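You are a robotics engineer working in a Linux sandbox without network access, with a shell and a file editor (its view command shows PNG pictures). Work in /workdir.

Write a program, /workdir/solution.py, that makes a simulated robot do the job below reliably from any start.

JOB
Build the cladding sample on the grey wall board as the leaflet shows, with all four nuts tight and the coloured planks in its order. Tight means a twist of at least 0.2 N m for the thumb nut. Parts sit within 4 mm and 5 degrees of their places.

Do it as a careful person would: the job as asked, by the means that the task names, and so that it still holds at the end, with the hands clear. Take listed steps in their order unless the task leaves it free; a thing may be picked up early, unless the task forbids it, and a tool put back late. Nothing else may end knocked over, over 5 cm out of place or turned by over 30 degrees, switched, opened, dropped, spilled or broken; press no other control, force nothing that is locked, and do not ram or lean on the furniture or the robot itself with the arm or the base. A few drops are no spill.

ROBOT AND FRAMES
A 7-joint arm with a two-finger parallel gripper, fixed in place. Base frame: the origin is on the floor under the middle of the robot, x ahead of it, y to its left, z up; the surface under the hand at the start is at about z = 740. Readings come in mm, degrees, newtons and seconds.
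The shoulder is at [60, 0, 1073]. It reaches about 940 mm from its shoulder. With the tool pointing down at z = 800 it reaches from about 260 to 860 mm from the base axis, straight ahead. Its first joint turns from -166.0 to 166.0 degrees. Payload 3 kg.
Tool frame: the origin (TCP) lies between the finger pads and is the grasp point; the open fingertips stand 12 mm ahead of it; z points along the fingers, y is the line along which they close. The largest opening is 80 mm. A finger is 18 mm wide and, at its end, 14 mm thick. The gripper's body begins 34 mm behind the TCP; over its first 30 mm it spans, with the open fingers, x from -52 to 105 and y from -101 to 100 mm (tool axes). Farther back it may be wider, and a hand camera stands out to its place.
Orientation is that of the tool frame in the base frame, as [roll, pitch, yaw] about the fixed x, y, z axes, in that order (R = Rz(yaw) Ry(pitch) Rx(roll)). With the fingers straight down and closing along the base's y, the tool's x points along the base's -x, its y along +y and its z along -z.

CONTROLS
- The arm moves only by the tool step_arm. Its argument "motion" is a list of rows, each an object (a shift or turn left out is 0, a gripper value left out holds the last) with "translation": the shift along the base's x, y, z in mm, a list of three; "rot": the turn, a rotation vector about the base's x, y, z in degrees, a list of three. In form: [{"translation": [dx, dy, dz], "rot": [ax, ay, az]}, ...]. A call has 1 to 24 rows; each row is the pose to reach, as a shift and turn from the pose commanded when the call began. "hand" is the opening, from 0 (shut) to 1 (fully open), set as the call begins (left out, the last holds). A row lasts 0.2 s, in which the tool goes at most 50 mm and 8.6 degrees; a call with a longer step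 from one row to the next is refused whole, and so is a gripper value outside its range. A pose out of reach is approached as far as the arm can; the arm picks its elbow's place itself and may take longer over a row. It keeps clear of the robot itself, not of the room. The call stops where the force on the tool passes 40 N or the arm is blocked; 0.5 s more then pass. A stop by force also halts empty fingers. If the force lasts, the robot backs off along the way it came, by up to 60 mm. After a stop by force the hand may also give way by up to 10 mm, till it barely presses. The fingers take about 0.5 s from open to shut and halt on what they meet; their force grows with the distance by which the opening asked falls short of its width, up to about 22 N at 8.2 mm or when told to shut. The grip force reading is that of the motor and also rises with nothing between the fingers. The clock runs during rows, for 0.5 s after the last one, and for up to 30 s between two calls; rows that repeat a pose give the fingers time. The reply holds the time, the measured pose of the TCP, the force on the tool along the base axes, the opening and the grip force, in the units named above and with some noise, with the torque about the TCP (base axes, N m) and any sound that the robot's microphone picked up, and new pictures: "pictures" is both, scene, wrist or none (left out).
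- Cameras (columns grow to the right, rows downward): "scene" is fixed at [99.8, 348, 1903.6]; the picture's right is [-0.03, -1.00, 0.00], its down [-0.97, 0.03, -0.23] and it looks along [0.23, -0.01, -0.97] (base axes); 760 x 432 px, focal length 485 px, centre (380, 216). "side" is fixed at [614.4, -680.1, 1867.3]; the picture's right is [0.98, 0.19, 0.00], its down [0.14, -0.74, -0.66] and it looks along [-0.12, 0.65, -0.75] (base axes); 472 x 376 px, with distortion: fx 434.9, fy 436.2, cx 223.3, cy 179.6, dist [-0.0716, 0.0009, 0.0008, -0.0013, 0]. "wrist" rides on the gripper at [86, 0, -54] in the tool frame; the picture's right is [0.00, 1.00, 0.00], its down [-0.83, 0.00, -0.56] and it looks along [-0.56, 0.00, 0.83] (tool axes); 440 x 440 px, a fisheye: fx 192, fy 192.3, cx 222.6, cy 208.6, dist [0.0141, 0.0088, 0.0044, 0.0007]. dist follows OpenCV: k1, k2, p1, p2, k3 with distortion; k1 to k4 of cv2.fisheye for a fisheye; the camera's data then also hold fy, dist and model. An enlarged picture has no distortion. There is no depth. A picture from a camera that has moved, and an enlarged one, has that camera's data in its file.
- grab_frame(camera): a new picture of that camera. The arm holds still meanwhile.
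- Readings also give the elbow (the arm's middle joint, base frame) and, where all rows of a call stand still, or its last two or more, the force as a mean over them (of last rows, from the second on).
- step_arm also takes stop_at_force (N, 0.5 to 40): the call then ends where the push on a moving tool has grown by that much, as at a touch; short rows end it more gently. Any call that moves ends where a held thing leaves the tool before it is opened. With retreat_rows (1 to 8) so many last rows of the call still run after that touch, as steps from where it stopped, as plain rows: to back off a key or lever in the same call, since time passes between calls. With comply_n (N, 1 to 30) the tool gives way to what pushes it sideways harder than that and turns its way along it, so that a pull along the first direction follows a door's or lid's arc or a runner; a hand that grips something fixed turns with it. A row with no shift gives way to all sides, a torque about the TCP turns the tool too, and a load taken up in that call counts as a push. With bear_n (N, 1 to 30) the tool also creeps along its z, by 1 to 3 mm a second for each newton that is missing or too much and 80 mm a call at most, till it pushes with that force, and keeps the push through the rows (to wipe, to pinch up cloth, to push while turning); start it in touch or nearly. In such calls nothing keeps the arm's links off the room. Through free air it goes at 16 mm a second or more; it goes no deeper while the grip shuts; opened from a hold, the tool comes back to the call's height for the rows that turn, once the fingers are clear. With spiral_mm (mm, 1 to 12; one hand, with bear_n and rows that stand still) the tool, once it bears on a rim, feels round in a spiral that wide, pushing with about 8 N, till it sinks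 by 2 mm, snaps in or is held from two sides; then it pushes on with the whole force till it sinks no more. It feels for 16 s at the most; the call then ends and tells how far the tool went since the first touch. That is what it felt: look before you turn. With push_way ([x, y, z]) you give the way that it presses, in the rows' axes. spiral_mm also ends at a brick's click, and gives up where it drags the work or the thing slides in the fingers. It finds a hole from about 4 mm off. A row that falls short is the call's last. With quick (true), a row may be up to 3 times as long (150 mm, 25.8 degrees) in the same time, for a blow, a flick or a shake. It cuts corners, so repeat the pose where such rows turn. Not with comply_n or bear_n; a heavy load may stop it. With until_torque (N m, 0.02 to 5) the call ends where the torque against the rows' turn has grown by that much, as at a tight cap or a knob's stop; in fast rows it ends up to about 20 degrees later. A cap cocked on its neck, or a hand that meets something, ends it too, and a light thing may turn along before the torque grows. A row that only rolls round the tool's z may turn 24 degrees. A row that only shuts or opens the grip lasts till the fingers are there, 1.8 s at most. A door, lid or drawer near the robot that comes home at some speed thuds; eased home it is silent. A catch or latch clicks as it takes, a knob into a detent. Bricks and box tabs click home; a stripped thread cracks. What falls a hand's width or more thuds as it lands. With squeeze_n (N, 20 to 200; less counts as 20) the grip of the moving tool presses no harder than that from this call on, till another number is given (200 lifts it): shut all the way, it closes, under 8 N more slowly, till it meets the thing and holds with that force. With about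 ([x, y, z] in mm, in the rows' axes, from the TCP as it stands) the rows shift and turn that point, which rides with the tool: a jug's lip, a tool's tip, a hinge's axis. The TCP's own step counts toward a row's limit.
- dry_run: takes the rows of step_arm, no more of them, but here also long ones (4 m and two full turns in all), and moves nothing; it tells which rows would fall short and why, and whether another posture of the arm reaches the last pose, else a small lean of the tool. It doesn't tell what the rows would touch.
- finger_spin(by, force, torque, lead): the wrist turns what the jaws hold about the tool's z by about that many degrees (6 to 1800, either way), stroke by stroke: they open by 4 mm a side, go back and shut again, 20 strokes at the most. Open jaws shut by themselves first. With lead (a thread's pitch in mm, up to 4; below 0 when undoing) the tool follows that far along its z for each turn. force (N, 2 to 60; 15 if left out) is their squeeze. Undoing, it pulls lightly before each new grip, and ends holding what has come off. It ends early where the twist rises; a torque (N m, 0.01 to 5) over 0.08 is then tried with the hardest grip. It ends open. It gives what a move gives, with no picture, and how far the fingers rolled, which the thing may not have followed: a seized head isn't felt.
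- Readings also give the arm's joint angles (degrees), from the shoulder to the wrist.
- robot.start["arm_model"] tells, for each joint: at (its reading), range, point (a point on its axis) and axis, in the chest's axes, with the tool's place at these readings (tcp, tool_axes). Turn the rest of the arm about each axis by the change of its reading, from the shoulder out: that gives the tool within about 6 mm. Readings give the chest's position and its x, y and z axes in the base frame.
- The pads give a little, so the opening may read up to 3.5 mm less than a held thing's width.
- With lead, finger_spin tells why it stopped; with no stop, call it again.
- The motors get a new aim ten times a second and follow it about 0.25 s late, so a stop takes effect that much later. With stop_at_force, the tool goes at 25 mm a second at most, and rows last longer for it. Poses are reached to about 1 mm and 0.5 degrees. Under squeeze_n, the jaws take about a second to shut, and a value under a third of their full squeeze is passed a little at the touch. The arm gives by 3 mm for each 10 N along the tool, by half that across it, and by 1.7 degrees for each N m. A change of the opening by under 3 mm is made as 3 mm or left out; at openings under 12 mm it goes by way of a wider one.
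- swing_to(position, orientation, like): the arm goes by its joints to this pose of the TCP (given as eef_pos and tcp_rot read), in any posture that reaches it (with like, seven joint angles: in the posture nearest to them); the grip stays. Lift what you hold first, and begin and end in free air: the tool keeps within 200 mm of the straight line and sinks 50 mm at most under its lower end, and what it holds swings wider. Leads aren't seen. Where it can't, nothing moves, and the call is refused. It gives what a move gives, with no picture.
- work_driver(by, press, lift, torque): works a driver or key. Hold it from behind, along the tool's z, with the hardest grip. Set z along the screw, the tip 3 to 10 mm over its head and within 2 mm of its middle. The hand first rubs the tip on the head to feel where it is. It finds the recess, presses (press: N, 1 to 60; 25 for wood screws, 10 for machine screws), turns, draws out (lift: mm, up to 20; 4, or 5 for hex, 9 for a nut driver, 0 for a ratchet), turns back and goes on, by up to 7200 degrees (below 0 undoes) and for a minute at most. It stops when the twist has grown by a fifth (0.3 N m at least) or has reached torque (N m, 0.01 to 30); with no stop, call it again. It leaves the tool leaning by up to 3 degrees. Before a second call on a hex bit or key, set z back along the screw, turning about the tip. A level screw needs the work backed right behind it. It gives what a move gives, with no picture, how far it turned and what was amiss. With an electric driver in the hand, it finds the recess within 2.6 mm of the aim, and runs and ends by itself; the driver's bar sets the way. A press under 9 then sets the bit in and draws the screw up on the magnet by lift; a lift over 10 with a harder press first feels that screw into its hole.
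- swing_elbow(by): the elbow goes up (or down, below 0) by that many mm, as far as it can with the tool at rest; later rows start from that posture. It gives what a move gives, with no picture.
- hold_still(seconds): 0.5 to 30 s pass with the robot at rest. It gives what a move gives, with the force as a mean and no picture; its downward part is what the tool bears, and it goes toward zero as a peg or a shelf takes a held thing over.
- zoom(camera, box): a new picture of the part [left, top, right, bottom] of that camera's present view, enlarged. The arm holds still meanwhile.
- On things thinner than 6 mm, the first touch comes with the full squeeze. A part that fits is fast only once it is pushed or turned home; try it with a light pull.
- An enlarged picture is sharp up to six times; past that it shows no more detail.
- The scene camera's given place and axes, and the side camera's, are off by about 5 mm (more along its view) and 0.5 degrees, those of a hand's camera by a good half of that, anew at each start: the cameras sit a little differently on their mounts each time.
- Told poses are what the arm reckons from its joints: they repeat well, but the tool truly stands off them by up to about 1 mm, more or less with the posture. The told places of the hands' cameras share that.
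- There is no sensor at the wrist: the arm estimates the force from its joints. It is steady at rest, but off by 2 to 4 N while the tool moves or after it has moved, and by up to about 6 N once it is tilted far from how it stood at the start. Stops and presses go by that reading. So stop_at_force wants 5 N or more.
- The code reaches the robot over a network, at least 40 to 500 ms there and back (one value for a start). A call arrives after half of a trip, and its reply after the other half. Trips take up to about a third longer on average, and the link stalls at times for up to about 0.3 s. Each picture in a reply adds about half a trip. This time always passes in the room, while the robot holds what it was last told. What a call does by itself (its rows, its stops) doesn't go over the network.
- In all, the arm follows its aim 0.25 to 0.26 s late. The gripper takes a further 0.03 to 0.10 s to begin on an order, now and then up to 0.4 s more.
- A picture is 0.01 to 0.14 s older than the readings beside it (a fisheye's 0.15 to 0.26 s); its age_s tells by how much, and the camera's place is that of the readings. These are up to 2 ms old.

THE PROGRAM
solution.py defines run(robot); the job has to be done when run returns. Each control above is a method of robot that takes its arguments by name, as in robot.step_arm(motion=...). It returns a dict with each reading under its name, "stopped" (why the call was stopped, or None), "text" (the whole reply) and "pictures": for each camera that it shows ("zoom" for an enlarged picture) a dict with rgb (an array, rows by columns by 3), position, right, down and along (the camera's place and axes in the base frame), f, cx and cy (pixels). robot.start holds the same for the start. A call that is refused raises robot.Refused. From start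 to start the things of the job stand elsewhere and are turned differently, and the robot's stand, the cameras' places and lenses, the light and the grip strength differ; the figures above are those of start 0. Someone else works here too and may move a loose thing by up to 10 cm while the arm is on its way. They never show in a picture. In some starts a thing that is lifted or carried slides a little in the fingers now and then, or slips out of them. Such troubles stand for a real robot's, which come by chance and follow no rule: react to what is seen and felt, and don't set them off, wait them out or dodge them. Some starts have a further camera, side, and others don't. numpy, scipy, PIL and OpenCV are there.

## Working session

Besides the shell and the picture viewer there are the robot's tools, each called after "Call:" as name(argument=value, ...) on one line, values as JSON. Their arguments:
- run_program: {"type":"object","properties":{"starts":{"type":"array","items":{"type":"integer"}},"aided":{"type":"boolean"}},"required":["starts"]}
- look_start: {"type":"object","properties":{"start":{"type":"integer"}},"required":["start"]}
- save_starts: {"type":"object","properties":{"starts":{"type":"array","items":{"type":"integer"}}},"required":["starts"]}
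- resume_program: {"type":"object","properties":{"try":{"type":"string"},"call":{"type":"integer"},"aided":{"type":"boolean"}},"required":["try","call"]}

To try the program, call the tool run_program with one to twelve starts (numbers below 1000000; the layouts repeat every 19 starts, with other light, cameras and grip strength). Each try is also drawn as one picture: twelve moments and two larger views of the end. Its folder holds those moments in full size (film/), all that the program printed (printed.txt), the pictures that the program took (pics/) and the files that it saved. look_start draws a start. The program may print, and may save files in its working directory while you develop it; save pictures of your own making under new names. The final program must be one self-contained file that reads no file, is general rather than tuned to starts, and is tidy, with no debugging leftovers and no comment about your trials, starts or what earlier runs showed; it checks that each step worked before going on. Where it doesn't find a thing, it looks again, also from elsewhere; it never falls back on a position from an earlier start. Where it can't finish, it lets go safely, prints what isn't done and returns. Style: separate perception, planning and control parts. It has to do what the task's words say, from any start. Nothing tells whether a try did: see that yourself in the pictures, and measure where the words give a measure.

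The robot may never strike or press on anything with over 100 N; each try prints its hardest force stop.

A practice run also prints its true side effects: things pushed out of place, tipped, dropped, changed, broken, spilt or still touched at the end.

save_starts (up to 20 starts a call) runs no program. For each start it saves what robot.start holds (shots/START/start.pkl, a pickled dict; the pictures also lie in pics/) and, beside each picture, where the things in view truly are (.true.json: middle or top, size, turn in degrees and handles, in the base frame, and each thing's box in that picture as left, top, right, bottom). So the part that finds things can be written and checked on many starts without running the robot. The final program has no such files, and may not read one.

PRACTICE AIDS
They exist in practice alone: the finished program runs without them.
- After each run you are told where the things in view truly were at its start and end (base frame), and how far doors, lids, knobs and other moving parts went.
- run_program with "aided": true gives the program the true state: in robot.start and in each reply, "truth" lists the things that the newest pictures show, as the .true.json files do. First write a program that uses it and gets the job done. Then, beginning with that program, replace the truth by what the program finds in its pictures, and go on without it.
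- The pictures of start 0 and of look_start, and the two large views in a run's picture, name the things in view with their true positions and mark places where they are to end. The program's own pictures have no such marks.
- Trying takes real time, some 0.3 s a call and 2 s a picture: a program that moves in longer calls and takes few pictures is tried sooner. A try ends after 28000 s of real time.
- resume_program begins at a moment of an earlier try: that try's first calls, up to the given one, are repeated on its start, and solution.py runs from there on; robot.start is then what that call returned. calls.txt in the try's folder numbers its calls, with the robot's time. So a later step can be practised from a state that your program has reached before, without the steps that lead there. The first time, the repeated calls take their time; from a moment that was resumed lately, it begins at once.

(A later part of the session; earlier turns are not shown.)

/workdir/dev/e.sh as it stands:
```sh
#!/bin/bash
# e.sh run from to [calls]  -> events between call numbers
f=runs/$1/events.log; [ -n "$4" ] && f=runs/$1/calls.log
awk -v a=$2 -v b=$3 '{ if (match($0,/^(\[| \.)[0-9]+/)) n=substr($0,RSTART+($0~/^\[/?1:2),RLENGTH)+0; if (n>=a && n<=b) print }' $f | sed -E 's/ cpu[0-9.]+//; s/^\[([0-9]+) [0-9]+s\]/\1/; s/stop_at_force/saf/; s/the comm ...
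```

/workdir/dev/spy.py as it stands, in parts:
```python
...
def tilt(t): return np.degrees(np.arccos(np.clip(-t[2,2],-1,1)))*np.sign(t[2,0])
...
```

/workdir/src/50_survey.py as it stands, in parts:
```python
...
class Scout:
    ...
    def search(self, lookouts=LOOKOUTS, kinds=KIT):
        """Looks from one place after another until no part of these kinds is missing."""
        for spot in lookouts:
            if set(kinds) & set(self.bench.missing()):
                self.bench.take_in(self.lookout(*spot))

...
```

View /tmp/zs.png

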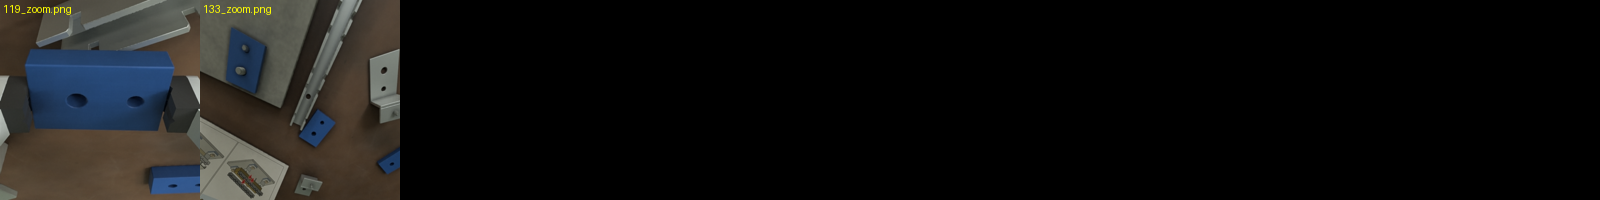

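```bash
cd /workdir; grep -E "SETBACK|FOUND|plan |GIVEUP" runs/048_start57/events.log | cut -c1-170 | grep -n "thumb" | head -24; cat src/35_moves.py; cat src/30_paths.py
```

```text
37:[378 582s] plan thumb nut seat c0.5 tilt-0 tw159 s0.01 w27 p6.0 at 371.2 134.5 740.0 2.0 460.0 504.3 784.0 -135.0 cpu0.2
38:[381 585s] plan thumb nut seat c0.1 tilt-0 tw156 s0.01 w27 p6.0 at 371.4 135.7 740.0 -0.2 460.0 504.3 784.0 -135.0 cpu0.2
39:[461 740s] plan thumb nut seat c0.6 tilt-0 tw42 s0.01 w27 p6.0 at 283.4 257.1 740.0 1.0 321.8 364.6 784.0 -45.0 cpu0.2
40:[464 743s] plan thumb nut seat c0.1 tilt-0 tw41 s0.02 w27 p6.0 at 281.6 256.0 740.0 -0.3 321.8 364.6 784.0 -45.0 cpu0.2
41:[545 899s] plan thumb nut seat c0.4 tilt-0 tw-5 s0.00 w27 p5.6 at 218.1 339.8 740.0 -0.3 585.5 376.5 784.0 -14.8 cpu0.1
42:[548 901s] plan thumb nut seat c0.1 tilt-0 tw-4 s0.00 w27 p5.9 at 217.9 338.6 740.0 0.9 585.5 376.5 784.0 -14.8 cpu0.1
43:[628 1058s] plan thumb nut seat c0.9 tilt-0 tw59 s0.31 w27 p6.0 at 201.4 252.2 740.0 0.2 447.0 236.2 784.0 -75.0 cpu0.0
44:[634 1068s] plan thumb nut seat c0.3 tilt-0 tw60 s0.31 w27 p6.0 at 201.4 251.6 740.0 0.3 447.0 236.2 784.0 -75.0 cpu0.0
45:[643 1079s] SETBACK the fingers did not get hold of the thumb nut at 201.4 251.6 740.0 0.0 0.0 0.3
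46:[672 1110s] FOUND thumb nut m0.85 mid[200.7 252.3 748.5] up[-0.0 0.0 10.0] stands True cpu3.5
47:[672 1110s] plan thumb nut seat c0.5 tilt-0 tw140 s0.31 w27 p6.0 at 200.7 252.3 740.0 -8.7 447.0 236.2 784.0 -165.0 cpu0.0
48:[678 1119s] plan thumb nut seat c0.4 tilt-0 tw149 s0.30 w27 p6.0 at 201.6 252.6 740.0 -0.7 447.0 236.2 784.0 -165.0 cpu0.0
49:[687 1131s] SETBACK the fingers did not get hold of the thumb nut at 201.6 252.6 740.0 0.0 0.0 -0.7
50:[714 1162s] FOUND thumb nut m0.86 mid[200.8 252.3 748.5] up[-0.0 0.0 10.0] stands True cpu3.2
51:[714 1162s] plan thumb nut seat c0.5 tilt-0 tw152 s0.31 w27 p6.0 at 200.8 252.3 740.0 -27.4 447.0 236.2 784.0 165.0 cpu0.0
52:[720 1171s] plan thumb nut seat c0.3 tilt-0 tw149 s0.30 w27 p6.0 at 201.7 252.6 740.0 -0.4 447.0 236.2 784.0 -165.0 cpu0.0
53:[729 1182s] SETBACK the fingers did not get hold of the thumb nut at 201.7 252.6 740.0 0.0 0.0 -0.4
54:[755 1212s] FOUND thumb nut m0.85 mid[200.9 252.6 748.5] up[-0.0 0.0 10.0] stands True cpu3.1
55:[755 1212s] plan thumb nut seat c0.5 tilt-0 tw140 s0.30 w27 p6.0 at 200.9 252.6 740.0 -69.6 447.0 236.2 784.0 135.0 cpu0.0
56:[761 1220s] plan thumb nut seat c0.4 tilt-0 tw149 s0.30 w27 p6.0 at 201.8 252.4 740.0 -0.1 447.0 236.2 784.0 -165.0 cpu0.0
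57:[770 1232s] SETBACK the fingers did not get hold of the thumb nut at 201.8 252.4 740.0 0.0 0.0 -0.1
58:[797 1263s] FOUND thumb nut m0.85 mid[200.9 252.3 748.5] up[-0.0 0.0 10.0] stands True cpu3.1
59:[797 1263s] plan thumb nut seat c0.5 tilt-0 tw147 s0.31 w27 p6.0 at 200.9 252.3 740.0 -32.1 447.0 236.2 784.0 165.0 cpu0.0
60:[803 1272s] plan thumb nut seat c0.3 tilt-0 tw149 s0.30 w27 p6.0 at 201.6 252.6 740.0 -0.2 447.0 236.2 784.0 -165.0 cpu0.0


# ======================================================================================
# Planning: how to take hold of a part, and where to take it
# ======================================================================================

TILTS = {0: 0.0, 12: 0.6, -12: 0.9, 24: 2.0, -23: 2.4, 33: 3.0, -32: 3.6, 42: 4.5}
PRESS_TILTS = {0: 0.0, 12: 0.4, 22: 0.7, 30: 1.0, 37: 1.2, 45: 3.0}
PRESS_VEERS = {0: 0.0, -25: 0.0, 25: 0.0, -45: 2.0, 45: 2.0}
TIGHTEST = 1.5
NUT_OPENING = 32.0

# A grip's tool pose is in the base frame, and the held part's pose in the tool frame. The play is
# the room beside each open finger; the hand comes in from where it stands back by the stand-off.
Grip = namedtuple('Grip', 'tool held width play cost standoff', defaults=[25.0 * UP])
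# A move takes a part to a target pose: a seat on the board, or (seat None) a spot on the table.
Move = namedtuple('Move', 'part grip target seat cost')
# A drag bears on a part with the shut fingers, in the grip's tool pose, and slides it along.
Drag = namedtuple('Drag', 'part grip slide cost')


def grips_on(part):
    """Grips on an upright part, none reaching below it, regardless of its neighbours."""
    floor = transform(part.pose, part.kind.shape.corners)[:, 2].min()
    tips = block_corners(finger_blocks(0.0)[0])
    grips = []
    for point, closing, width, cost in part.kind.pinches:
        line = part.pose[:3, :3] @ direction(closing)
        for side, tilt in itertools.product((-90.0, 90.0), TILTS):
            tool = tool_pose(transform(part.pose, point), bearing(line) + side, tilt) @ shift(z=-5.0)
            tool = raised(tool, max(0.0, floor + 2.0 - transform(tool, tips)[:, 2].min()))
            grips.append(Grip(tool, inverse(tool) @ part.pose, width, None, cost + TILTS[tilt]))
    return within_reach(grips)


def within_reach(grips):
    loads = strain([grip.tool for grip in grips]) if grips else []
    return [grip._replace(cost=grip.cost + 2.0 * load ** 2)
            for grip, load in zip(grips, loads) if load <= 1.0]


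def pin_pinch(bracket, tool):
    """The tool, turned as it is, with its fingertips astride the bracket's pin."""
    tool = moved_to(tool, transform(bracket, BRACKET_PIN) + 5.0 * UP) @ shift(z=-8.0)
    lowest = transform(tool, block_corners(finger_blocks(0.0)[0]))[:, 2].min()
    return raised(tool, transform(bracket, BRACKET_PIN)[2] + 2.0 - lowest)


def way_down(tool, standoff=25.0 * UP):
    return [shift(*offset) @ tool for offset in (
        0.0 * standoff, 0.5 * standoff, standoff, standoff + 22.0 * UP, standoff + 45.0 * UP)]


def room_for(tool, width, obstacles, widest=6.0, standoff=25.0 * UP, least=TIGHTEST):
    """The best play for the open fingers at this pose, and what its tightness costs."""
    gap = Hand(width + 2 * widest).gap(way_down(tool, standoff), obstacles)
    play = float(np.clip((widest + gap) / 2, TIGHTEST, widest))
    if play < widest:
        narrower = Hand(width + 2 * play).gap(way_down(tool, standoff), obstacles)
        play, gap = (play, narrower) if narrower > gap + 0.1 else (widest, gap)
    room = min(gap, play)
    return play, (0.4 * max(0.0, 4.5 - room) ** 2 if room >= least else np.inf)


def free_grips(part, obstacles):
    """The grips for which the part's surroundings leave room, the best first."""
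    grips, itself = [], Boxes([part.solid])
    for grip in grips_on(part):
        play, cost = room_for(grip.tool, grip.width, obstacles)
        if cost < np.inf and Boxes([(grip.tool, HAND_BODY)]).gap(itself) > 2.0:
            grips.append(grip._replace(play=play, cost=grip.cost + cost))
    return sorted(grips, key=lambda grip: grip.cost)


def turns_of(kind, pose):
    return [pose @ turn('z', 360.0 * i / kind.turns) for i in range(kind.turns)]


def travel_cost(start, goal):
    return (distance(start, goal) + 2.0 * abs(twist_of(start) - twist_of(goal))) / 600.0


def plan_direct(bench, part, seats, obstacles, tool_now=None):
    """The best move that takes the part to one of the seats in one grip, or None."""
    options = []
    for grip, seat in itertools.product(free_grips(part, obstacles), seats):
        for target in turns_of(part.kind, bench.board @ seat):
            tool = target @ inverse(grip.held)
            if part.kind is not NUTS or tool[2, 2] < -0.999:
                cost = grip.cost + 0.5 * abs(twist_of(tool)) / 180.0
                cost += 0.0 if tool_now is None else travel_cost(tool_now, grip.tool)
                options.append((Move(part, grip, target, seat, cost), tool))
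    loads = strain([tool for _, tool in options]) if options else []
    ranked = sorted(((move.cost + 3.0 * load ** 2, move, tool)
                     for (move, tool), load in zip(options, loads) if load <= 0.9), key=lambda o: o[0])
    best = Move(part, None, None, None, np.inf)
    for cost, move, tool in ranked:
        if cost >= best.cost:
            break
        cost += room_for(tool, move.grip.width, obstacles, 4.5, least=-0.5)[1]
        best = move._replace(cost=cost) if cost < best.cost else best
    return best if best.grip else None


def spots_for(bench, part, grips, obstacles, lie=None, margin=24.0, good=lambda target: True, tests=40):
    """The best move that sets the part down on a good spot with a free margin round it, or None.
    The lie is the part's pose over the spot, but for a turn; it is upright if left out."""
    table, grips = bench.table, grips[:6]
    lie = turn('z', bearing(part.pose[:3, 0])) if lie is None else lie
    points = transform(table.pose, grid(table.half.max(), 30.0))
    radii = np.linalg.norm((points - SHOULDER)[:, :2], axis=1)
    points = points[table.holds(points, 45.0) & (radii > 330.0) & (radii < 770.0)]
    yaws = np.arange(-180.0, 180.0, 20.0)
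    targets = np.array([flat(*point, yaw) @ lie for point in points for yaw in yaws])
    efforts = np.linalg.norm(points - part.pose[:3, 3], axis=1)[:, None] / 150.0 + np.abs(yaws) / 120.0
    tools = np.array([targets @ inverse(grip.held) for grip in grips])
    loads = strain(tools).reshape(len(tools), -1) if grips else np.zeros((0, len(targets)))
    costs = efforts.ravel() + 3.0 * loads ** 2 + np.array([grip.cost for grip in grips])[:, None]
    costs[loads > 0.9] = np.inf
    refused = set()
    for index in np.argsort(costs, axis=None)[:8000]:
        which, spot = np.unravel_index(index, costs.shape)
        if costs[which, spot] == np.inf or not tests:
            break
        if spot in refused:
            continue
        grip, target = grips[which], targets[spot]
        if not _is_free(table, part.kind.shape, target, obstacles, margin):
            refused.add(spot)
        elif room_for(tools[which, spot], grip.width, obstacles, 4.5)[1] < 1.0:
            tests -= 1
            if good(target):
                return Move(part, grip, target, None, costs[which, spot])
            refused.add(spot)
    return None


def _is_free(table, shape, pose, obstacles, margin):
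    level = flat(*pose[:2, 3], TABLE_Z, bearing(pose[:3, np.argmin(np.abs(pose[2, :2]))]))
    corners = transform(inverse(level) @ pose, shape.corners)
    low, high = corners.min(0), corners.max(0)
    space = (low[0] - margin, high[0] + margin, low[1] - margin, high[1] + margin, 1.0, high[2] + 30.0)
    return (table.holds(transform(pose, shape.corners), margin).all()
            and Boxes([(level, [space])]).gap(obstacles) > 0.0)


def plan_regrip(bench, part, seats):
    """A move to a spot on the table from where the part can go straight to a seat."""
    obstacles = bench.obstacles(without=[part])

    def good(target):
        move = plan_direct(bench, Part(part.kind, target), seats, obstacles)
        return move is not None and move.cost < 5.0

    return spots_for(bench, part, free_grips(part, obstacles), obstacles, good=good)


def presses_on(part, obstacles):
    """Poses, as grips of no width, in which the shut fingertips bear on the part; the best first.
    Each comes with the point that it bears on."""
    tips = fingertip_corners(0.0)
    away, options = bearing(part.middle - SHOULDER), []
    for tilt, aside, roll in itertools.product(PRESS_TILTS, PRESS_VEERS, range(0, 360, 30)):
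        axes = turn('z', away + aside) @ turn('y', 180.0 - tilt) @ turn('z', roll - aside)
        corners = transform(axes, tips)
        lowest = corners[corners[:, 2] < corners[:, 2].min() + 1.0].mean(0)
        for point in transform(part.pose, np.reshape(part.kind.presses, (-1, 3))):
            cost = PRESS_TILTS[tilt] + PRESS_VEERS[aside] + abs(axes[2, 1]) * 3.0
            cost += np.linalg.norm(point - part.middle) / 60.0
            options.append((Grip(moved_to(axes, point - lowest), None, 0.0, 0.0, cost), point))
    loads = strain([press.tool for press, _ in options]) if options else []
    options = [(press._replace(cost=press.cost + 3.0 * load ** 2), point)
               for (press, point), load in zip(options, loads) if load <= 1.0]
    hand, itself = Hand(0.0), Boxes([part.solid])
    clear = ((press, point) for press, point in sorted(options, key=lambda option: option[0].cost)
             if hand.gap(way_down(raised(press.tool, 5.0)), itself) > 4.0
             and hand.gap(way_down(press.tool), obstacles) > 5.0)
    return list(itertools.islice(clear, 25))


def along(pose, slide, count=9):
    return [shift(*part * slide) @ pose for part in np.linspace(0.0, 1.0, count)]


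def stays_upright(part, point, slide):
    """Whether the part slides rather than tips over when it is dragged by this point."""
    centre = point + (point[2] - TABLE_Z) * (0.7 * unit(slide) - UP) + 3.0 * UP
    return blocks_hold(part.kind.shape.hull - (-3, 3, -3, 3, 0, 0),
                       transform(inverse(part.pose), [centre]))[0]


def plan_drag(bench, part, obstacles):
    """The best drag that takes the part to where it can be gripped better, or None."""
    presses, shape = presses_on(part, obstacles), part.kind.shape
    present = min((grip.cost for grip in free_grips(part, obstacles)), default=np.inf)
    needed = min(Boxes([(raised(part.pose, 5.0), shape.hull)]).gap(obstacles), 8.0) - 0.5
    best = Drag(part, None, None, np.inf)
    for length, heading in itertools.product((35, 60, 90, 125, 170), range(0, 360, 15)) if presses else ():
        slide = length * direction(heading)
        swept = [(raised(pose, 5.0), shape.hull) for pose in along(part.pose, slide)]
        moved = Part(part.kind, shift(*slide) @ part.pose)
        effort = length / 70.0
        if (effort >= best.cost or Boxes(swept).gap(obstacles) < needed
                or not bench.table.holds(transform(moved.pose, shape.corners), 10.0).all()):
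            continue
        grips = free_grips(moved, obstacles)
        for press, point in presses if grips and grips[0].cost < present - 1.0 else ():
            cost, tools = effort + grips[0].cost + press.cost, along(press.tool, slide)
            if cost >= best.cost:
                break
            if (stays_upright(part, point, slide) and strain(tools).max() <= 1.0
                    and Hand(0.0).gap(tools + way_down(tools[-1]), obstacles) > 5.0):
                best = Drag(part, press, slide, cost)
    return best if best.grip else None


def spaces_wanted(bench, part):
    """The spaces that the ways of getting at the part would take up if it had no neighbours."""
    fixed = bench.obstacles(without=bench.loose)
    for grip in (free_grips if part.is_upright else free_holds)(part, fixed)[:8]:
        yield Hand(grip.width + 2 * grip.play).boxes(way_down(grip.tool, grip.standoff))
    drag = part.stands and plan_drag(bench, part, fixed)
    if drag:
        tools = along(drag.grip.tool, drag.slide)
        held = Part(part.kind, inverse(tools[0]) @ part.pose)
        yield Hand(FULL_OPENING, held).boxes(way_down(tools[0]) + tools + way_down(tools[-1]))


def plan_clearing(bench, part):
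    """A move that takes away a neighbour which keeps the hand from the part."""
    for space in spaces_wanted(bench, part):
        for other in bench.loose:
            if other is part or not other.stands or space.gap(Boxes([other.solid])) > 8.0:
                continue
            obstacles = bench.obstacles(without=[other])
            move = spots_for(bench, other, free_grips(other, obstacles), obstacles, tests=1000,
                             good=lambda target: space.gap(Boxes([(target, other.kind.shape.hull)])) > 12.0)
            move = move or plan_drag(bench, other, obstacles)
            if move:
                return move
    return None


def plan_move(bench, kind, seats, tool_now):
    """The next move or drag toward getting a part of this kind onto one of the seats, or None."""
    rescues = (plan_rescue(bench, part, seats if part.kind is kind else []) for part in bench.fallen())
    rescue = next(filter(None, rescues), None)
    if rescue:
        return rescue
    parts = sorted((part for part in bench.of_kind(kind) if part.stands),
                   key=lambda part: np.linalg.norm(part.middle - bench.hub))
    around = {part: bench.obstacles(without=[part]) for part in parts}
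    direct = [plan_direct(bench, part, seats, around[part], tool_now) for part in parts]
    best = min(filter(None, direct), key=lambda move: move.cost, default=None)
    if best and best.cost < 7.0:
        return best
    regrips = (plan_regrip(bench, part, seats) for part in parts)
    drags = (plan_drag(bench, part, around[part]) for part in parts)
    clearings = (plan_clearing(bench, part) for part in parts + bench.fallen())
    return next(filter(None, itertools.chain(regrips, [best], drags, clearings)), None)


def plan_strokes(axis, obstacles):
    """The yaws, from first to last, between which the hand can best turn a nut clockwise."""
    yaws = bearing(axis - SHOULDER) + np.arange(160.0, -71.0, -10.0)
    tools = [tool_pose(axis, yaw) for yaw in yaws]
    free = [load <= 0.9 and Hand(NUT_OPENING).gap([tool], obstacles) > 2.0
            for tool, load in zip(tools, strain(tools))]
    runs, count = ndimage.label(free)
    if not count:
        return None
    longest = yaws[runs == 1 + np.argmax(np.bincount(runs)[1:])]
    spare = max(0.0, longest[0] - longest[-1] - 180.0) / 2
    return longest[0] - spare, longest[-1] + spare


# ======================================================================================
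# Planning: reach, clearance and routes
# ======================================================================================

SHOULDER = np.array([60.0, 0.0, 1073.0])
UPPER_ARM, FOREARM, FOREARM_KINK, WRIST_OFFSET, HAND_LENGTH = 326.6, 392.8, 12.1, 88.0, 207.0
TWIST_MIDDLE = 45.0
TURN_PER_ROW = 8.0
HIGHEST = 1080.0
ROOMY = 12.0


def _dot(first, second):
    return (first * second).sum(1, keepdims=True)


def _across(vectors, axes):
    return unit(vectors - _dot(vectors, axes) * axes)


def strain(poses):
    """For each tool pose, how near it takes the arm, with its elbow up, to a limit: 0 is easy,
    and above 1 is out of bounds. A nearly straight wrist cannot lean the tool sideways."""
    poses = np.reshape(poses, (-1, 4, 4))
    fingers, camera = poses[:, :3, 2], poses[:, :3, 0]
    flange = poses[:, :3, 3] - HAND_LENGTH * fingers - SHOULDER
    wrist = flange
    for _ in range(4):
        span = np.linalg.norm(wrist, axis=1, keepdims=True)
        ahead, above = unit(wrist), _across(UP[None], unit(wrist))
        cosine = (span ** 2 + FOREARM ** 2 - UPPER_ARM ** 2) / (2 * span * FOREARM)
        forearm_dip = np.degrees(np.arccos(np.clip(cosine, -1, 1))) + FOREARM_KINK
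        tool_dip = np.degrees(np.arctan2(-_dot(fingers, above), _dot(fingers, ahead)))
        dip = np.radians(np.minimum(forearm_dip, tool_dip - 20.0))
        inward = -_across(np.cos(dip) * ahead - np.sin(dip) * above, fingers)
        wrist = flange + WRIST_OFFSET * inward
    bend = tool_dip - forearm_dip
    lean = np.degrees(np.arcsin(np.abs(_dot(fingers, np.cross(ahead, above)))))
    twist = np.degrees(np.arctan2(_dot(np.cross(camera, inward), fingers), _dot(inward, camera)))
    radius = np.linalg.norm(poses[:, :2, 3] - SHOULDER[:2], axis=1, keepdims=True)
    wound = np.maximum(np.abs(wrap(twist - TWIST_MIDDLE)), np.abs(twist_of(poses) - TWIST_MIDDLE)[:, None])
    return np.max([0.0 * span, (span - 675.0) / 39.0, (300.0 - radius) / 55.0, -bend / 20.0,
                   (lean - 3.0) / (1.3 * np.maximum(bend, 0.0) + 5.0), (wound - 115.0) / 38.0], axis=0)[:, 0]


def twist_of(pose):
    """How far the hand is turned from looking straight away from the robot."""
    return wrap(tool_yaw(pose) - bearing(pose[..., :3, 3] - SHOULDER), TWIST_MIDDLE)


def between(start, end, step):
    """Poses on a straight line, turning the way round that the wrist's range allows."""
    yaws = [bearing(pose[:3, 3] - SHOULDER) + twist_of(pose) for pose in (start, end)]
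    leans = [turn('z', -yaw) @ pose for yaw, pose in zip(yaws, (start, end))]
    lean = rotation_between(*leans)
    angle = np.linalg.norm(lean + (yaws[1] - yaws[0]) * UP)
    count = int(max(1, np.ceil(distance(start, end) / step), np.ceil(angle / TURN_PER_ROW)))
    poses = []
    for part in np.arange(1, count + 1) / count:
        yaw = yaws[0] + part * (yaws[1] - yaws[0])
        axes = turn('z', yaw) @ nudge([0, 0, 0, *(part * lean)]) @ leans[0]
        poses.append(moved_to(axes, start[:3, 3] + part * (end[:3, 3] - start[:3, 3])))
    return poses


def nearest_on_path(path, pose):
    """The pose on the path that comes nearest to the given one."""
    options = []
    for start, end in zip(path, path[1:]):
        leg = np.r_[end[:3, 3] - start[:3, 3], rotation_between(start, end)]
        gone = np.r_[pose[:3, 3] - start[:3, 3], rotation_between(start, pose)]
        part = np.clip(gone @ leg / max(leg @ leg, 1e-9), 0.0, 1.0)
        axes = nudge([0, 0, 0, *(part * leg[3:])]) @ start
        options.append((np.linalg.norm(gone - part * leg),
                        moved_to(axes, start[:3, 3] + part * leg[:3])))
    return min(options, key=lambda option: option[0])[1]


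def raised(pose, height):
    return shift(z=height) @ pose


@dataclass
class Hand:
    """The hand at some opening, with the part that it holds (posed in the tool frame)."""

    opening: float
    held: Part = None

    @cached_property
    def blocks(self):
        return np.vstack([HAND_BODY, finger_blocks(self.opening)])

    def boxes(self, poses):
        placed = [(pose, self.blocks) for pose in poses]
        if self.held:
            placed += [(pose @ self.held.pose, self.held.kind.shape.hull) for pose in poses]
        return Boxes(placed)

    def lowest(self, poses):
        """The height of the empty hand's lowest point at each pose."""
        corners = np.vstack([block_corners(block) for block in self.blocks])
        return (poses[..., 2, :3] @ corners.T).min(-1) + poses[..., 2, 3]

    def gap(self, poses, obstacles):
        return self.boxes(poses).gap(obstacles, ROOMY)


def clear_above(pose, hand, obstacles, least):
    """The lowest pose, at least so far above the given one, that has room all round."""
    poses = [raised(pose, least + more) for more in range(0, 61, 10)]
    return max(poses, key=lambda option: min(hand.gap([option], obstacles), ROOMY - 2.0))


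def _drawn_toward(pose, hub, most):
    offset = (hub - pose[:3, 3]) * (1, 1, 0)
    return shift(*unit(offset) * min(most, np.linalg.norm(offset))) @ pose


def _eased(pose, height, hub, pull):
    """The pose at this height, drawn toward the hub, and upright if drawn at all."""
    position = _drawn_toward(raised(pose, height - pose[2, 3]), hub, pull)[:3, 3]
    return tool_pose(position, tool_yaw(pose)) if pull else moved_to(pose, position)


def plan_route(start, goal, hand, obstacles, hub):
    """The corners of a low way between two tool poses that keeps clear, or None."""
    needed = min(hand.gap([start, goal], obstacles), ROOMY) - 1.0
    allowed = max(1.0, strain([start, goal]).max() + 0.05)
    pulls = itertools.product((0, 130, 260, 600), repeat=2)
    detours = sorted(itertools.product((0, 15, 30, 50, 80, 120, 170, 230), pulls),
                     key=lambda detour: detour[0] + 0.15 * sum(detour[1]))
    routes = [[start, goal]]
    for rise, (out, back) in detours:
        height = min(max(start[2, 3], goal[2, 3]) + rise, HIGHEST + 10.0)
        stops = (start, 0), (start, out), (goal, back), (goal, 0)
        routes.append([start] + [_eased(pose, height, hub, pull) for pose, pull in stops] + [goal])
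    for corners in routes:
        poses = [pose for a, b in zip(corners, corners[1:]) for pose in between(a, b, 22.0)]
        if strain(poses).max() <= allowed and hand.gap(poses, obstacles) >= needed:
            return [b for a, b in zip(corners, corners[1:])
                    if distance(a, b) + angle_between(a, b) > 0.01] or [goal]
    return None


def vantage(pose, hand, obstacles, hub):
    """The pose itself, or the nearest toward the hub that the hand can take at ease."""
    poses = [_drawn_toward(pose, hub, pull) for pull in range(0, 700, 20)]
    return next((option for option, load in zip(poses, strain(poses))
                 if load < 0.7 and hand.gap([option], obstacles) >= ROOMY), poses[-1])
```

```bash
cd /workdir; cat src/40_arm.py; cat src/50_survey.py
```

```text
# ======================================================================================
# Control: the arm, the gripper and the cameras
# ======================================================================================

ROWS_PER_CALL = 24
LEAST_SQUEEZE = 2.0
MOST_ROLL = 15.0


class Setback(Exception):
    """A step went wrong in a way that a fresh look and another try may mend."""


class Mislaid(Setback):
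    """A part has come to lie somewhere near the given pose, in whatever way."""

    def __init__(self, message, part):
        super().__init__(message)
        self.part = part


class Arm:
    """Moves the tool, keeps the latest readings, and takes calibrated pictures. Its poses are
    those of the fingers, which stand off the told tool frame by the calibrated offset. The
    part that it holds, if any, is posed in the tool frame."""

    def __init__(self, robot):
        self.robot = robot
        self.offset = np.eye(4)
        self._read(robot.start)
        self.aim = self.pose
        self.held = None
        picture = robot.grab_frame(camera='wrist')['pictures']['wrist']
        self.lens = Lens(picture)
        self.mount = inverse(self.pose) @ told_camera(picture)

    def _read(self, reply):
        told = shift(*reply['eef_pos'])
        told[:3, :3] = Rotation.from_euler('xyz', reply['tcp_rot'], degrees=True).as_matrix()
        self.pose = told @ self.offset
        self.width, self.squeeze = reply['gripper_width'], reply['gripper_force']
        self.joints = np.array(reply['joint angles'])
        self.torque = reply['torque'][2]
        return reply['stopped']

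    def correct_camera(self, correction):
        self.mount = self.mount @ correction

    def correct_fingers(self, offset):
        self.offset, self.pose, self.aim = (p @ offset for p in (self.offset, self.pose, self.aim))
        self.mount = inverse(offset) @ self.mount

    @property
    def hand(self):
        return Hand(self.width, self.held)

    def held_at(self, tool):
        """The held part in the base frame, with the tool at this pose."""
        return Part(self.held.kind, tool @ self.held.pose)

    def follow(self, poses, opening=None, **options):
        """Goes through the poses, one per row. Gives the reason if it was stopped. A slip is
        noticed some two rows late."""
        if opening is not None:
            options['hand'] = float(np.clip(opening / FULL_OPENING, 0.0, 1.0))
        back = inverse(self.offset)
        for first in range(0, len(poses), ROWS_PER_CALL):
            chunk, width = poses[first:first + ROWS_PER_CALL], self.width
            path = [self.aim] + chunk
            rows = [{'translation': (pose @ back - self.aim @ back)[:3, 3].tolist(),
                     'rot': rotation_between(self.aim, pose).tolist()} for pose in chunk]
            stopped = self._read(self.robot.step_arm(motion=rows, **options))
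            if stopped and "row's line" in stopped:
                self.aim = nearest_on_path(path, self.pose)
            else:
                self.aim = self.pose if stopped or 'bear_n' in options else chunk[-1]
            if self.held and not self.bears_on(0.4 * width):
                reached = np.argmin([distance(pose, self.pose) for pose in path])
                part, self.held = self.held_at(path[max(0, reached - 2)]), None
                raise Mislaid(f'the {part.kind.name} slipped out of the fingers', part)
            if stopped:
                return stopped
        return None

    def bears_on(self, least_width):
        """Whether the fingers press on something. Foam gives by jerks, so a weak reading is taken again."""
        if self.squeeze < LEAST_SQUEEZE:
            self._read(self.robot.hold_still(seconds=1.0))
        return self.width > least_width and self.squeeze >= LEAST_SQUEEZE

    def move(self, target, step=40.0, **options):
        """A straight move, with at most step mm per row."""
        return self.follow(between(self.aim, target, step), **options)

    def travel(self, corners, step=40.0, **options):
        """Goes through free air, pausing at each corner."""
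        poses = [pose for start, end in zip([self.aim] + corners, corners)
                 for pose in between(start, end, step) + [end]]
        stopped = self.follow(poses, **options)
        self.trim(1.0 if distance(self.pose, self.aim) + angle_between(self.pose, self.aim) > 3.0 else 0.3)
        return stopped

    @property
    def is_contorted(self):
        return abs(self.joints[2]) > 70.0 or abs(self.joints[4]) > 80.0

    def ease(self):
        """Long moves roll the upper arm and swing the elbow aside. Undoes that in steps so small
        that the tool keeps its place."""
        lean, roll = np.abs(self.joints[1:3])
        if roll > MOST_ROLL and not self.is_contorted:
            for steps_left in range(int(roll * np.sqrt(lean) / 85.0) + 1, 0, -1):
                self.swing_to(self.aim, 1.0 / steps_left)
            self.trim()

    def swing_to(self, pose, part=1.0):
        """Goes to the pose by the joints, and by this part toward the posture with the elbow up."""
        told, (_, lean, _, elbow, _, wrist, _) = pose @ inverse(self.offset), self.joints
        easy = bearing(told[:3, 3] - SHOULDER), lean, 0.0, elbow, 0.0, wrist, -twist_of(told)
        angles = Rotation.from_matrix(told[:3, :3]).as_euler('xyz', degrees=True)
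        like = self.joints + part * (easy - self.joints)
        try:
            reply = self.robot.swing_to(position=told[:3, 3].tolist(), orientation=angles.tolist(),
                                        like=like.tolist())
        except self.robot.Refused:
            return
        stopped = self._read(reply)
        self.aim = self.pose if stopped else pose

    def trim(self, part=1.0):
        """Makes later moves allow for this part of what the tool stands off its aim by."""
        error = part * np.r_[(self.pose - self.aim)[:3, 3], rotation_between(self.aim, self.pose)]
        self.aim = moved_to(nudge(error) @ self.aim, self.aim[:3, 3] + error[:3])

    def settle(self, target):
        """Works off the last tenths of a mm by which the fingers stand to one side of the target."""
        across = target[:3, 1]
        for _ in range(5):
            error = (self.pose - target)[:3, 3] @ across
            if abs(error) < 0.2:
                return
            self.follow([shift(*-0.5 * error * across) @ self.aim])

    def search_hole(self):
        """Bears down and feels round in a small spiral until the tool sinks."""
        self.follow([self.aim] * 3, bear_n=9.0, spiral_mm=2.5, push_way=[0.0, 0.0, -1.0])

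    def feel(self, target, force, step=5.0):
        """A slow straight move that ends at a touch. As the force is only estimated, a touch
        counts when a second push gets no farther. Gives whether there was one."""
        for _ in range(6):
            before = self.pose
            if not self.move(target, step, stop_at_force=force):
                return False
            if distance(before, self.pose) < 1.5:
                break
        return True

    def set_opening(self, opening):
        self.held = None
        if self.follow([self.aim] * 3, opening):
            self.follow([self.aim] * 5, opening)

    def look(self, points=None, border=8.0):
        """A wrist picture: the whole of it, or enlarged so that it just shows the points."""
        box = None if points is None else self._box_around(points, border)
        if box is None:
            picture = self.robot.grab_frame(camera='wrist')['pictures']['wrist']
        else:
            picture = self.robot.zoom(camera='wrist', box=box)['pictures']['zoom']
        hand = np.vstack([PALM, finger_blocks(self.width) + (-1.5, 1.5, -0.5, 0.5, 0, 0.5)])
        return View(picture, self.pose @ self.mount, [(self.pose, hand)], self.pose)

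    def _box_around(self, points, border):
        """The part of the picture to enlarge, or None if that would show no more detail."""
        pixels = self.lens.pixels(transform(inverse(self.pose @ self.mount), points))
        pixels = np.clip(pixels, 0, self.lens.size)
        low, high = pixels.min(0) - border, pixels.max(0) + border
        size = max((high - low).max(), 100.0)
        if size > 0.6 * self.lens.size[0]:
            return None
        corner = np.clip((low + high - size) / 2, 0, self.lens.size - size)
        return [float(value) for value in np.floor([*corner, *(corner + size)])]


# ======================================================================================
# Control: getting about, and looking the bench over
# ======================================================================================

# Twist of the hand, its height, and how far the camera stands back from the board's middle.
CALIBRATION_STANCES = [(-90, 960, 30), (-45, 900, 60), (0, 980, 60), (0, 880, 90), (45, 900, 60),
                       (90, 960, 30), (160, 950, -60)]
# Spots over the table (see Table.spot), and the hand's turn from looking toward the back.
LOOKOUTS = [(-0.56, -0.25, 0), (0.56, -0.25, 0), (0.0, -0.45, 0), (0.5, 0.2, -45), (-0.5, 0.2, 45),
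            (-0.6, -0.6, 60), (0.6, -0.6, -60), (0.0, -0.2, 180)]
# Twists of the hand for seeing a thing from all sides.
ROUND_TWISTS = (-70.0, 10.0, 90.0, 150.0)
LEAST_SUPPORT = 0.42
NEAR_LEVEL = (4.0, 4.0, 0.5, 0.0, 0.0, 1.0)


class Unfinished(Exception):
    """The job cannot go on."""


class Scout:
    """Takes the hand about without touching anything, and keeps the bench's model up to date."""

    def __init__(self, arm):
        self.arm = arm
        self.bench = None

    def go(self, target, opening=None):
        """Goes round all that is known to be in the way. An empty hand takes the given opening."""
        arm, bench = self.arm, self.bench
        opening = None if arm.held else opening
        hand = Hand(max(arm.width, opening or 0.0), arm.held)
        corners = plan_route(arm.aim, target, hand, bench.obstacles(), bench.hub)
        if corners is None:
            raise Setback('there is no clear way for the hand')
        stopped = arm.travel(corners, 30.0 if arm.held else 42.0, opening=opening)
        if stopped or distance(arm.pose, target) > 6.0 or angle_between(arm.pose, target) > 3.0:
            raise Setback(f'the hand did not get there ({stopped or "out of reach"})')
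        arm.ease()

    def go_near(self, pose, opening=FULL_OPENING):
        hand = Hand(opening, self.arm.held)
        self.go(vantage(pose, hand, self.bench.obstacles(), self.bench.hub), opening)

    def withdraw(self):
        """Takes the hand high over the table, and unwinds the arm there if it needs that."""
        arm, hub = self.arm, self.bench.hub
        pose = tool_pose((*hub[:2], HIGHEST - 50.0), bearing(hub - SHOULDER))
        try:
            self.go_near(pose)
        finally:
            if arm.is_contorted and arm.pose[2, 3] > TABLE_Z + 220.0:
                arm.swing_to(arm.aim)

    def lookout(self, x, y, turned):
        table = self.bench.table
        self.go_near(tool_pose(table.spot(x, y, 300.0), bearing(table.pose[:3, 1]) + turned))
        return self.arm.look()

    def open_up(self):
        """Finds the table, the board and the leaflet, calibrates the hand's camera, and finds
        the parts. Gives the order of the planks."""
        views = [self._face_table()]
        self._find_board_and_leaflet(views)
        correction = self._calibrate()
        for view in views:
            view.camera = view.camera @ correction
        order = self._read_leaflet()
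        self._measure_table(views)
        for view in views:
            self.bench.take_in(view)
        self.search(LOOKOUTS[2:])
        return order

    def search(self, lookouts=LOOKOUTS, kinds=KIT):
        """Looks from one place after another until no part of these kinds is missing."""
        for spot in lookouts:
            if set(kinds) & set(self.bench.missing()):
                self.bench.take_in(self.lookout(*spot))

    def _face_table(self):
        """Brings the hand high over the table's middle, shifting it before turning it, as a
        wall may be near. Gives the picture from there."""
        arm = self.arm
        arm.travel([raised(arm.aim, HIGHEST - arm.aim[2, 3])], opening=FULL_OPENING)
        views = [arm.look()]
        for _ in range(3):
            table = find_table(views)
            if table is None:
                raise Unfinished('the table is not in view')
            self.bench = Bench(table)
            hub = tool_pose((*self.bench.hub[:2], HIGHEST), bearing(self.bench.hub - SHOULDER))
            if distance(arm.aim, hub) < 60.0 and angle_between(arm.aim, hub) < 10.0:
                break
            arm.travel([moved_to(arm.aim, hub[:3, 3]), hub])
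            arm.ease()
            views.append(arm.look())
        return views[-1]

    def _find_board_and_leaflet(self, views):
        """Looks beyond the table's edges too, as large things may hide where it goes on."""
        bench = self.bench
        for spot in LOOKOUTS[2:] + LOOKOUTS[:2]:
            region = Table(bench.table.pose, bench.table.half + 400.0)
            if bench.board is None:
                boards = find_parts(Overhead(views[-1]), region, [WALL_BOARD])
                bench.board = self._facing_robot(boards[0].pose) if boards else None
            if bench.leaflet is None:
                bench.leaflet = find_leaflet(Overhead(views[-1], bench.screens(), radius=600.0), region)
            if bench.board is not None and bench.leaflet is not None:
                bench.table = find_table(views, bench.footprints())
                return
            views.append(self.lookout(*spot))
            bench.table = find_table(views) or bench.table
        raise Unfinished('the board or the leaflet was not found')

    def _measure_table(self, views):
        """Looks at both ends of the table, and again farther out if it proves longer."""
        bench = self.bench
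        for _ in range(3):
            views += [self.lookout(*spot) for spot in LOOKOUTS[:2]]
            before, bench.table = bench.table, find_table(views, bench.footprints())
            if bench.table.half[0] < before.half[0] + 80.0:
                break
        bench.table.walls = [(0, 1)] + [(side, 0) for side in (-1, 1)
                                        if not is_open_side(views, bench.table, side)]

    def _facing_robot(self, board):
        """The board is the same either way round; its x is taken to run to the robot's right."""
        rightward = board[:3, 0] @ self.bench.table.pose[:3, 0] > 0
        return board if rightward else board @ turn('z', 180.0)

    def _calibrate(self):
        arm, bench = self.arm, self.bench
        for _ in range(3):
            middle = bench.board[:3, 3]
            away, views = bearing(middle - SHOULDER), []
            for twist, height, back in CALIBRATION_STANCES:
                spot = middle + (86.0 - back) * direction(away + twist) - 30.0 * direction(away)
                self.go_near(tool_pose((*spot[:2], height), away + twist))
                views.append(arm.look(transform(bench.board, BOARD.corners)))
            correction, board = calibrate_camera(views, bench.board)
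            if min(fit_pose([view], BOARD, board, (0, 0, 0, 0, 0, 0.01)).support for view in views) > 0.55:
                break
            self.relocate_board()
        else:
            raise Unfinished("the hand's camera could not be calibrated")
        bench.board = board
        arm.correct_camera(correction)
        for back in (130.0, 80.0, 180.0):
            spot = middle - back * direction(away)
            self.go_near(tool_pose((*spot[:2], TABLE_Z + 110.0), away), 40.0)
            fit = locate_fingers(arm.look(transform(arm.pose, FingerMarks(arm.width).points)), arm.width)
            if fit.support > 0.75:
                arm.correct_fingers(fit.pose)
                break
        return correction

    def _read_leaflet(self):
        bench = self.bench
        for back, aside in ((230.0, 0.0), (190.0, 100.0), (260.0, -60.0)):
            foot = bench.leaflet @ inverse(LEAFLET_LEAN)
            self.go_near(foot @ tool_pose((aside, -back + 70.0, 230.0), 90.0, -12.0))
            sheet = block_corners((-230, 230, -10, 200, 0, 0))
            view = self.arm.look(transform(bench.leaflet, sheet))
            aligned = align_leaflet(view, bench.leaflet)
            slip = (inverse(bench.leaflet) @ aligned)[0, 3]
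            fit = fit_pose([view], LEAFLET, bench.leaflet @ shift(x=slip), slack=3.0)
            order = read_order(view, align_leaflet(view, fit.pose))
            if order:
                bench.leaflet = fit.pose
                return order
        raise Unfinished('the order of the planks could not be read from the leaflet')

    def relocate_board(self):
        """Finds the board again, with all that is on it, in case it has been moved."""
        bench, assembly = self.bench, self.bench.assembly()
        for spot in LOOKOUTS[2:]:
            view = self.lookout(*spot)
            rough = locate_near(view, assembly, bench.board, 120.0, 30.0)
            guesses = bench.board, locate_near(view, assembly, rough, 20.0, 6.0)
            stayed, moved = (fit_pose([view], assembly, guess, slack=3.0) for guess in guesses)
            if moved.support > max(0.5, stayed.support + 0.1):
                bench.board = moved.pose
            if max(stayed.support, moved.support) > 0.5:
                return
        raise Unfinished('the board was lost from view')

    def look_round(self, point):
        """Whole and enlarged pictures of what lies about this point of the table, from several sides."""
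        arm, pairs, point = self.arm, [], np.r_[point[:2], TABLE_Z]
        away = bearing(point - SHOULDER)
        for twist in sorted(ROUND_TWISTS, key=lambda angle: abs(angle - twist_of(arm.aim))):
            spot = point + 10.0 * direction(away + twist)
            self.go_near(tool_pose((*spot[:2], point[2] + 190.0), away + twist))
            pairs.append((arm.look(), arm.look(point + block_corners((-85, 85, -85, 85, 10, 50)))))
        return pairs

    def find_near(self, kind, point):
        """Looks for a part that lies any way near this point. Gives whether it was found."""
        bench, span = self.bench, kind.shape.radius + 100.0
        for least in (0.8, 0.6):
            point = np.r_[point[:2], TABLE_Z]
            pairs = self.look_round(point)
            guesses = [part.pose for part in bench.lost(kind) if np.linalg.norm(part.middle - point) < span]
            part = find_fallen(pairs, bench.table, kind, point, span, bench.things(), guesses[:3])
            if part is None or part.match < 0.45:
                break
            if part.match > least:
                bench.loose.append(part)
                for whole, _ in pairs[::2]:
                    bench.take_in(whole)
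                return True
            point = part.middle
        return False

    def hunt(self, kind):
        """Looks for a part that lies any way: where one was last seen, and wherever its paint shows."""
        tried, known = [], len(self.bench.of_kind(kind))
        for place in self._likely_places(kind):
            if len(self.bench.of_kind(kind)) > known:
                return
            if all(np.linalg.norm((place - other)[:2]) > 55.0 for other in tried):
                if self.find_near(kind, place):
                    return
                tried.append(place)
            if len(tried) > 14:
                break
        raise Unfinished(f'a {kind.name} cannot be found')

    def _likely_places(self, kind):
        bench = self.bench
        lost = [part.middle for part in bench.lost(kind)]
        yield from lost[:1]
        yield from (place for place in lost if bench.footprints()[0].holds(place))
        for spot in LOOKOUTS:
            view = self.lookout(*spot)
            bench.take_in(view)
            solids = [(pose, shape.hull) for pose, shape in bench.things()]
            places = unexplained_paint(view, bench.table, kind, solids)
            yield from sorted(places, key=lambda place: np.linalg.norm(place - (lost or [bench.hub])[0]))[:3]
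        yield from transform(bench.board, [(i * 80.0, j * 65.0, 0.0) for i, j in CORNERS])
        yield from lost[1:]

    def inspect(self, part):
        """Looks closely at a loose part under the hand, and at its neighbours. Gives the part
        as it now lies, or None if it is not there. An upturned nut half fits an upright one."""
        arm, bench = self.arm, self.bench
        if part.stands:
            bench.take_in(arm.look())
            part = next((other for other in bench.of_kind(part.kind)
                         if other.stands and np.linalg.norm(other.middle - part.middle) < 25.0), None)
        if part is None:
            return None
        view = arm.look(transform(part.pose, part.kind.shape.corners), border=14.0)
        screens = bench.screens() + [other.solid for other in bench.loose if other is not part]
        if part.stands:
            fit = refine(view, part.kind, part.pose, 6.0, screens)
        else:
            fit = fit_pose([view], part.kind.shape, part.pose, (2, 2, 0, 0, 0, 2), screens=screens, slack=2.5)
        if fit.support < (0.65 if part.kind is NUTS and part.stands else LEAST_SUPPORT):
            raise Mislaid(f'the {part.kind.name} does not lie as it seemed to', part)
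        part.pose, part.detail = fit.pose, view.scale(part.middle)
        return part

    def sight_board(self, view, screens):
        """The board's pose as this view shows it, with the error that the arm has here."""
        bench, assembly = self.bench, self.bench.assembly()
        fit = fit_pose([view], assembly, bench.board, NEAR_LEVEL, screens=screens)
        if fit.support < 0.6:
            guess = locate_near(view, assembly, bench.board, 16.0, 5.0, screens)
            other = fit_pose([view], assembly, guess, NEAR_LEVEL, screens=screens, slack=2.5)
            fit = other if other.support > fit.support + 0.05 else fit
        if fit.support < LEAST_SUPPORT:
            raise Setback('the board is not where it was')
        bench.board = raised(fit.pose, TABLE_Z + BOARD_THICKNESS - fit.pose[2, 3])
        return fit.pose

    def look_at_seat(self, kind, seat):
        """A close view of a seat on the board, and of the part in the hand."""
        arm = self.arm
        corners = kind.shape.corners
        around = transform(self.bench.board @ seat, np.vstack([corners, grid(45.0, 45.0)]))
        held = transform(arm.pose @ arm.held.pose, corners) if arm.held else around
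        return arm.look(np.vstack([around, held]))

    def measure_on_board(self, parts, freedom):
        """Fits of the parts (posed in the board's frame, the first one under the hand) to a close
        view, given in the board's frame."""
        bench = self.bench
        view = self.look_at_seat(parts[0].kind, parts[0].pose)
        solids = {part: (bench.board @ part.pose, part.kind.shape.hull) for part in parts + bench.fitted}
        board = self.sight_board(view, [solids[part] for part in parts if part not in bench.fitted])
        fits = [fit_pose([view], part.kind.shape, board @ part.pose, freedom, board, slack=2.5,
                         screens=[solid for other, solid in solids.items() if other is not part])
                for part in parts]
        return [fit._replace(pose=inverse(board) @ fit.pose) for fit in fits]

    def measure_all_round(self, part):
        """The fit of a fitted part, free to lie any way, to views from several sides, given in
        the board's frame. The hand comes back to where it was."""
        arm, bench = self.arm, self.bench
        former, opening, pose = arm.aim, arm.width, bench.board @ part.pose
        views = [close for _, close in self.look_round(transform(pose, part.kind.shape.middle))]
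        self.go(former, opening)
        rest = replace(bench, fitted=[other for other in bench.fitted if other is not part])
        fit = fit_pose(views, part.kind.shape, pose, ANY_WAY, screens=rest.fitted_solids(), slack=3.0)
        board = fit_pose(views, rest.assembly(), bench.board, NEAR_LEVEL, slack=3.0,
                         screens=[(fit.pose, part.kind.shape.hull)]).pose
        return fit._replace(pose=inverse(board) @ fit.pose)
```

```bash
cd /workdir; dev/e.sh 048_start57 626 644 calls | cut -c1-200 | grep -v "^ .[0-9]* swing_to"; python3 - <<'E'
import sys,glob,re,pickle
sys.path.insert(0,'dev')
import numpy as np
# all planned grips near base in all logs
rows=[]
for f in sorted(glob.glob('runs/*/events.log')):
    L=open(f).read().split('\n')
    for i,l in enumerate(L):
        m=re.search(r'plan (.*?) (seat|table) c\S+ tilt(\S+) tw(\S+) s(\S+) w\S+ p\S+ at (\S+) (\S+) (\S+)',l)
        if m:
            x,y=float(m[6]),float(m[7]); r=np.hypot(x-60,y)
            if r<335:
                nxt=[k for k in L[i+1:i+8] if 'SETBACK' in k]
                rows.append((f[5:-11],m[1],round(r),m[3],m[4],nxt[0][:80] if nxt else ''))
seen=set()
for r in rows:
    k=(r[0],r[1],r[2]//5)
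    if k in seen: continue
    seen.add(k); print(r)
E
```

```text
 .626  3 {'saf': 20.0} p[585.5, 375.7, 809.4] w32.0 g0 F[1.1, 0.8, -1.7] T0.12 q[26, 39, 11, 104, -11, 38, -50]  
626 feel False off[0.2 0.4 0.1] w32.0
 .627  4  p[585.3, 375.5, 866.8] w32.0 g0 F[2.0, 1.9, 0.8] T0.04 q[24, 32, 12, 105, -10, 44, -51]  
628 board d[0.0 0.2 -0.6 -0.1] sup0.79 n660
628 onboard bracket d[-0.0 0.0 -0.0 0.0 0.0 -0.1] z10.0 sup0.67 n255; thumb nut d[-0.3 0.4 -0.7 0.0 0.0 0.0] z13.3 sup0.95 n173
628 ADVANCE thumb nut
628 plan thumb nut seat c0.9 tilt-0 tw59 s0.31 w27 p6.0 at 201.4 252.2 740.0 0.2 447.0 236.2 784.0 -75.0
 .629  11 {'hand': 0.49} p[201.5, 253.1, 830.2] w38.8 g0 F[3.9, 0.1, 1.6] T0.16 q[13, -10, 60, 173, 37, 15, -84]  
swing 0.33 off 0.1/0.3 q[ 16. -10.  56. 174.  35.  14. -82.]
swing 0.50 off 0.2/0.3 q[ 16. -10.  56. 174.  35.  14. -83.]
swing 1.00 off 0.7/0.2 q[105. -10. -55. 174. -34.  14. -37.]
633 take_in missing []
634 close thumb nut d[-0.1 0.1 0.0 0.1] sup0.92 n172
634 plan thumb nut seat c0.3 tilt-0 tw60 s0.31 w27 p6.0 at 201.4 251.6 740.0 0.3 447.0 236.2 784.0 -75.0
 .635  2 {'hand': 0.49} p[201.1, 251.3, 830.5] w38.8 g0 F[0.8, 0.1, 2.6] T0.15 q[107, -11, -58, 174, -38, 14, -34]  
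swing 0.33 off 0.5/0.2 q[107. -11. -58. 174. -38.  14. -34.]
swing 0.50 off 0.5/0.2 q[107. -11. -58. 174. -38.  14. -34.]
swing 1.00 off 0.5/0.2 q[107. -11. -58. 174. -38.  14. -34.]
 .639  11 {'saf': 10.0} p[202.0, 252.4, 808.5] w38.8 g0 F[2.3, 0.8, -0.5] T0.16 q[148, -2, -94, 174, -22, 7, -44]  
 .640  10 {'saf': 10.0} p[201.9, 252.4, 808.5] w38.8 g0 F[2.3, 0.8, 0.1] T0.13 q[148, -2, -94, 174, -22, 7, -44]  
640 feel False off[0.6 0.4 48.1] w38.8
 .641  3 {'hand': 0.0} p[201.9, 252.4, 808.5] w0.0 g34 F[2.2, 0.8, 0.1] T0.12 q[148, -2, -94, 174, -22, 7, -44]  
 .642  3 {'hand': 0.49} p[201.9, 252.4, 808.5] w39.1 g0 F[2.3, 0.8, 0.2] T0.12 q[148, -2, -94, 174, -22, 7, -44]  
 .643  5 {'saf': 20.0} p[201.9, 252.4, 833.9] w39.1 g0 F[1.2, 2.3, -0.7] T-0.07 q[116, -15, -70, 172, -48, 19, -27]  
643 feel False off[0.6 0.4 48.5] w39.1
643 SETBACK the fingers did not get hold of the thumb nut at 201.4 251.6 740.0 0.0 0.0 0.3
 .644  3 {'saf': 20.0} p[201.9, 252.5, 845.1] w39.1 g0 F[1.6, 0.8, 1.1] T0.03 q[111, -20, -66, 172, -50, 24, -26]  
644 feel False off[0.6 0.5 47.7] w39.1
('028_start44', 'thumb nut', 305, '-0', '-3', '')
('032_start38', 'thumb nut', 289, '-0', '29', '')
('033_start52', 'thumb nut', 330, '-0', '-63', '[601 1036s] SETBACK the nut slipped (injected) at 254.6 412.3 834.0 -0.0 -0.0 16')
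('033_start52', 'thumb nut', 329, '-0', '-63', '[601 1036s] SETBACK the nut slipped (injected) at 254.6 412.3 834.0 -0.0 -0.0 16')
('033_start52', 'thumb nut', 315, '-0', '116', '')
('033_start53', 'thumb nut', 319, '-0', '45', '[581 947s] SETBACK the nut slipped (injected) at 336.1 254.5 834.0 -0.0 -0.0 0.6')
('033_start54', 'thumb nut', 329, '-0', '20', '[381 654s] SETBACK the nut slipped (injected) at 380.1 303.7 834.0 -0.0 0.0 11.9')
('033_start54', 'thumb nut', 313, '-22', '125', '[426 727s] SETBACK the hand did not get there (out of reach)')
('033_start57', 'thumb nut', 288, '-0', '29', '[575 942s] SETBACK the fingers did not get hold of the thumb nut')
('034_start71', 'thumb nut', 330, '-0', '-63', '')
('034_start71', 'thumb nut', 329, '-0', '-64', '')
('034_start72', 'thumb nut', 319, '-0', '45', '')
('034_start73', 'thumb nut', 329, '-0', '20', '')
('048_start57', 'thumb nut', 289, '-0', '59', '[643 1079s] SETBACK the fingers did not get hold of the thumb nut at 201.4 251.6')
('048_start57', 'thumb nut', 290, '-0', '149', '[687 1131s] SETBACK the fingers did not get hold of the thumb nut at 201.6 252.6')
('048_start71', 'thumb nut', 330, '-0', '-64', '')
('048_start71', 'thumb nut', 315, '-0', '115', '')
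('048_start73', 'thumb nut', 329, '-0', '20', '')
```

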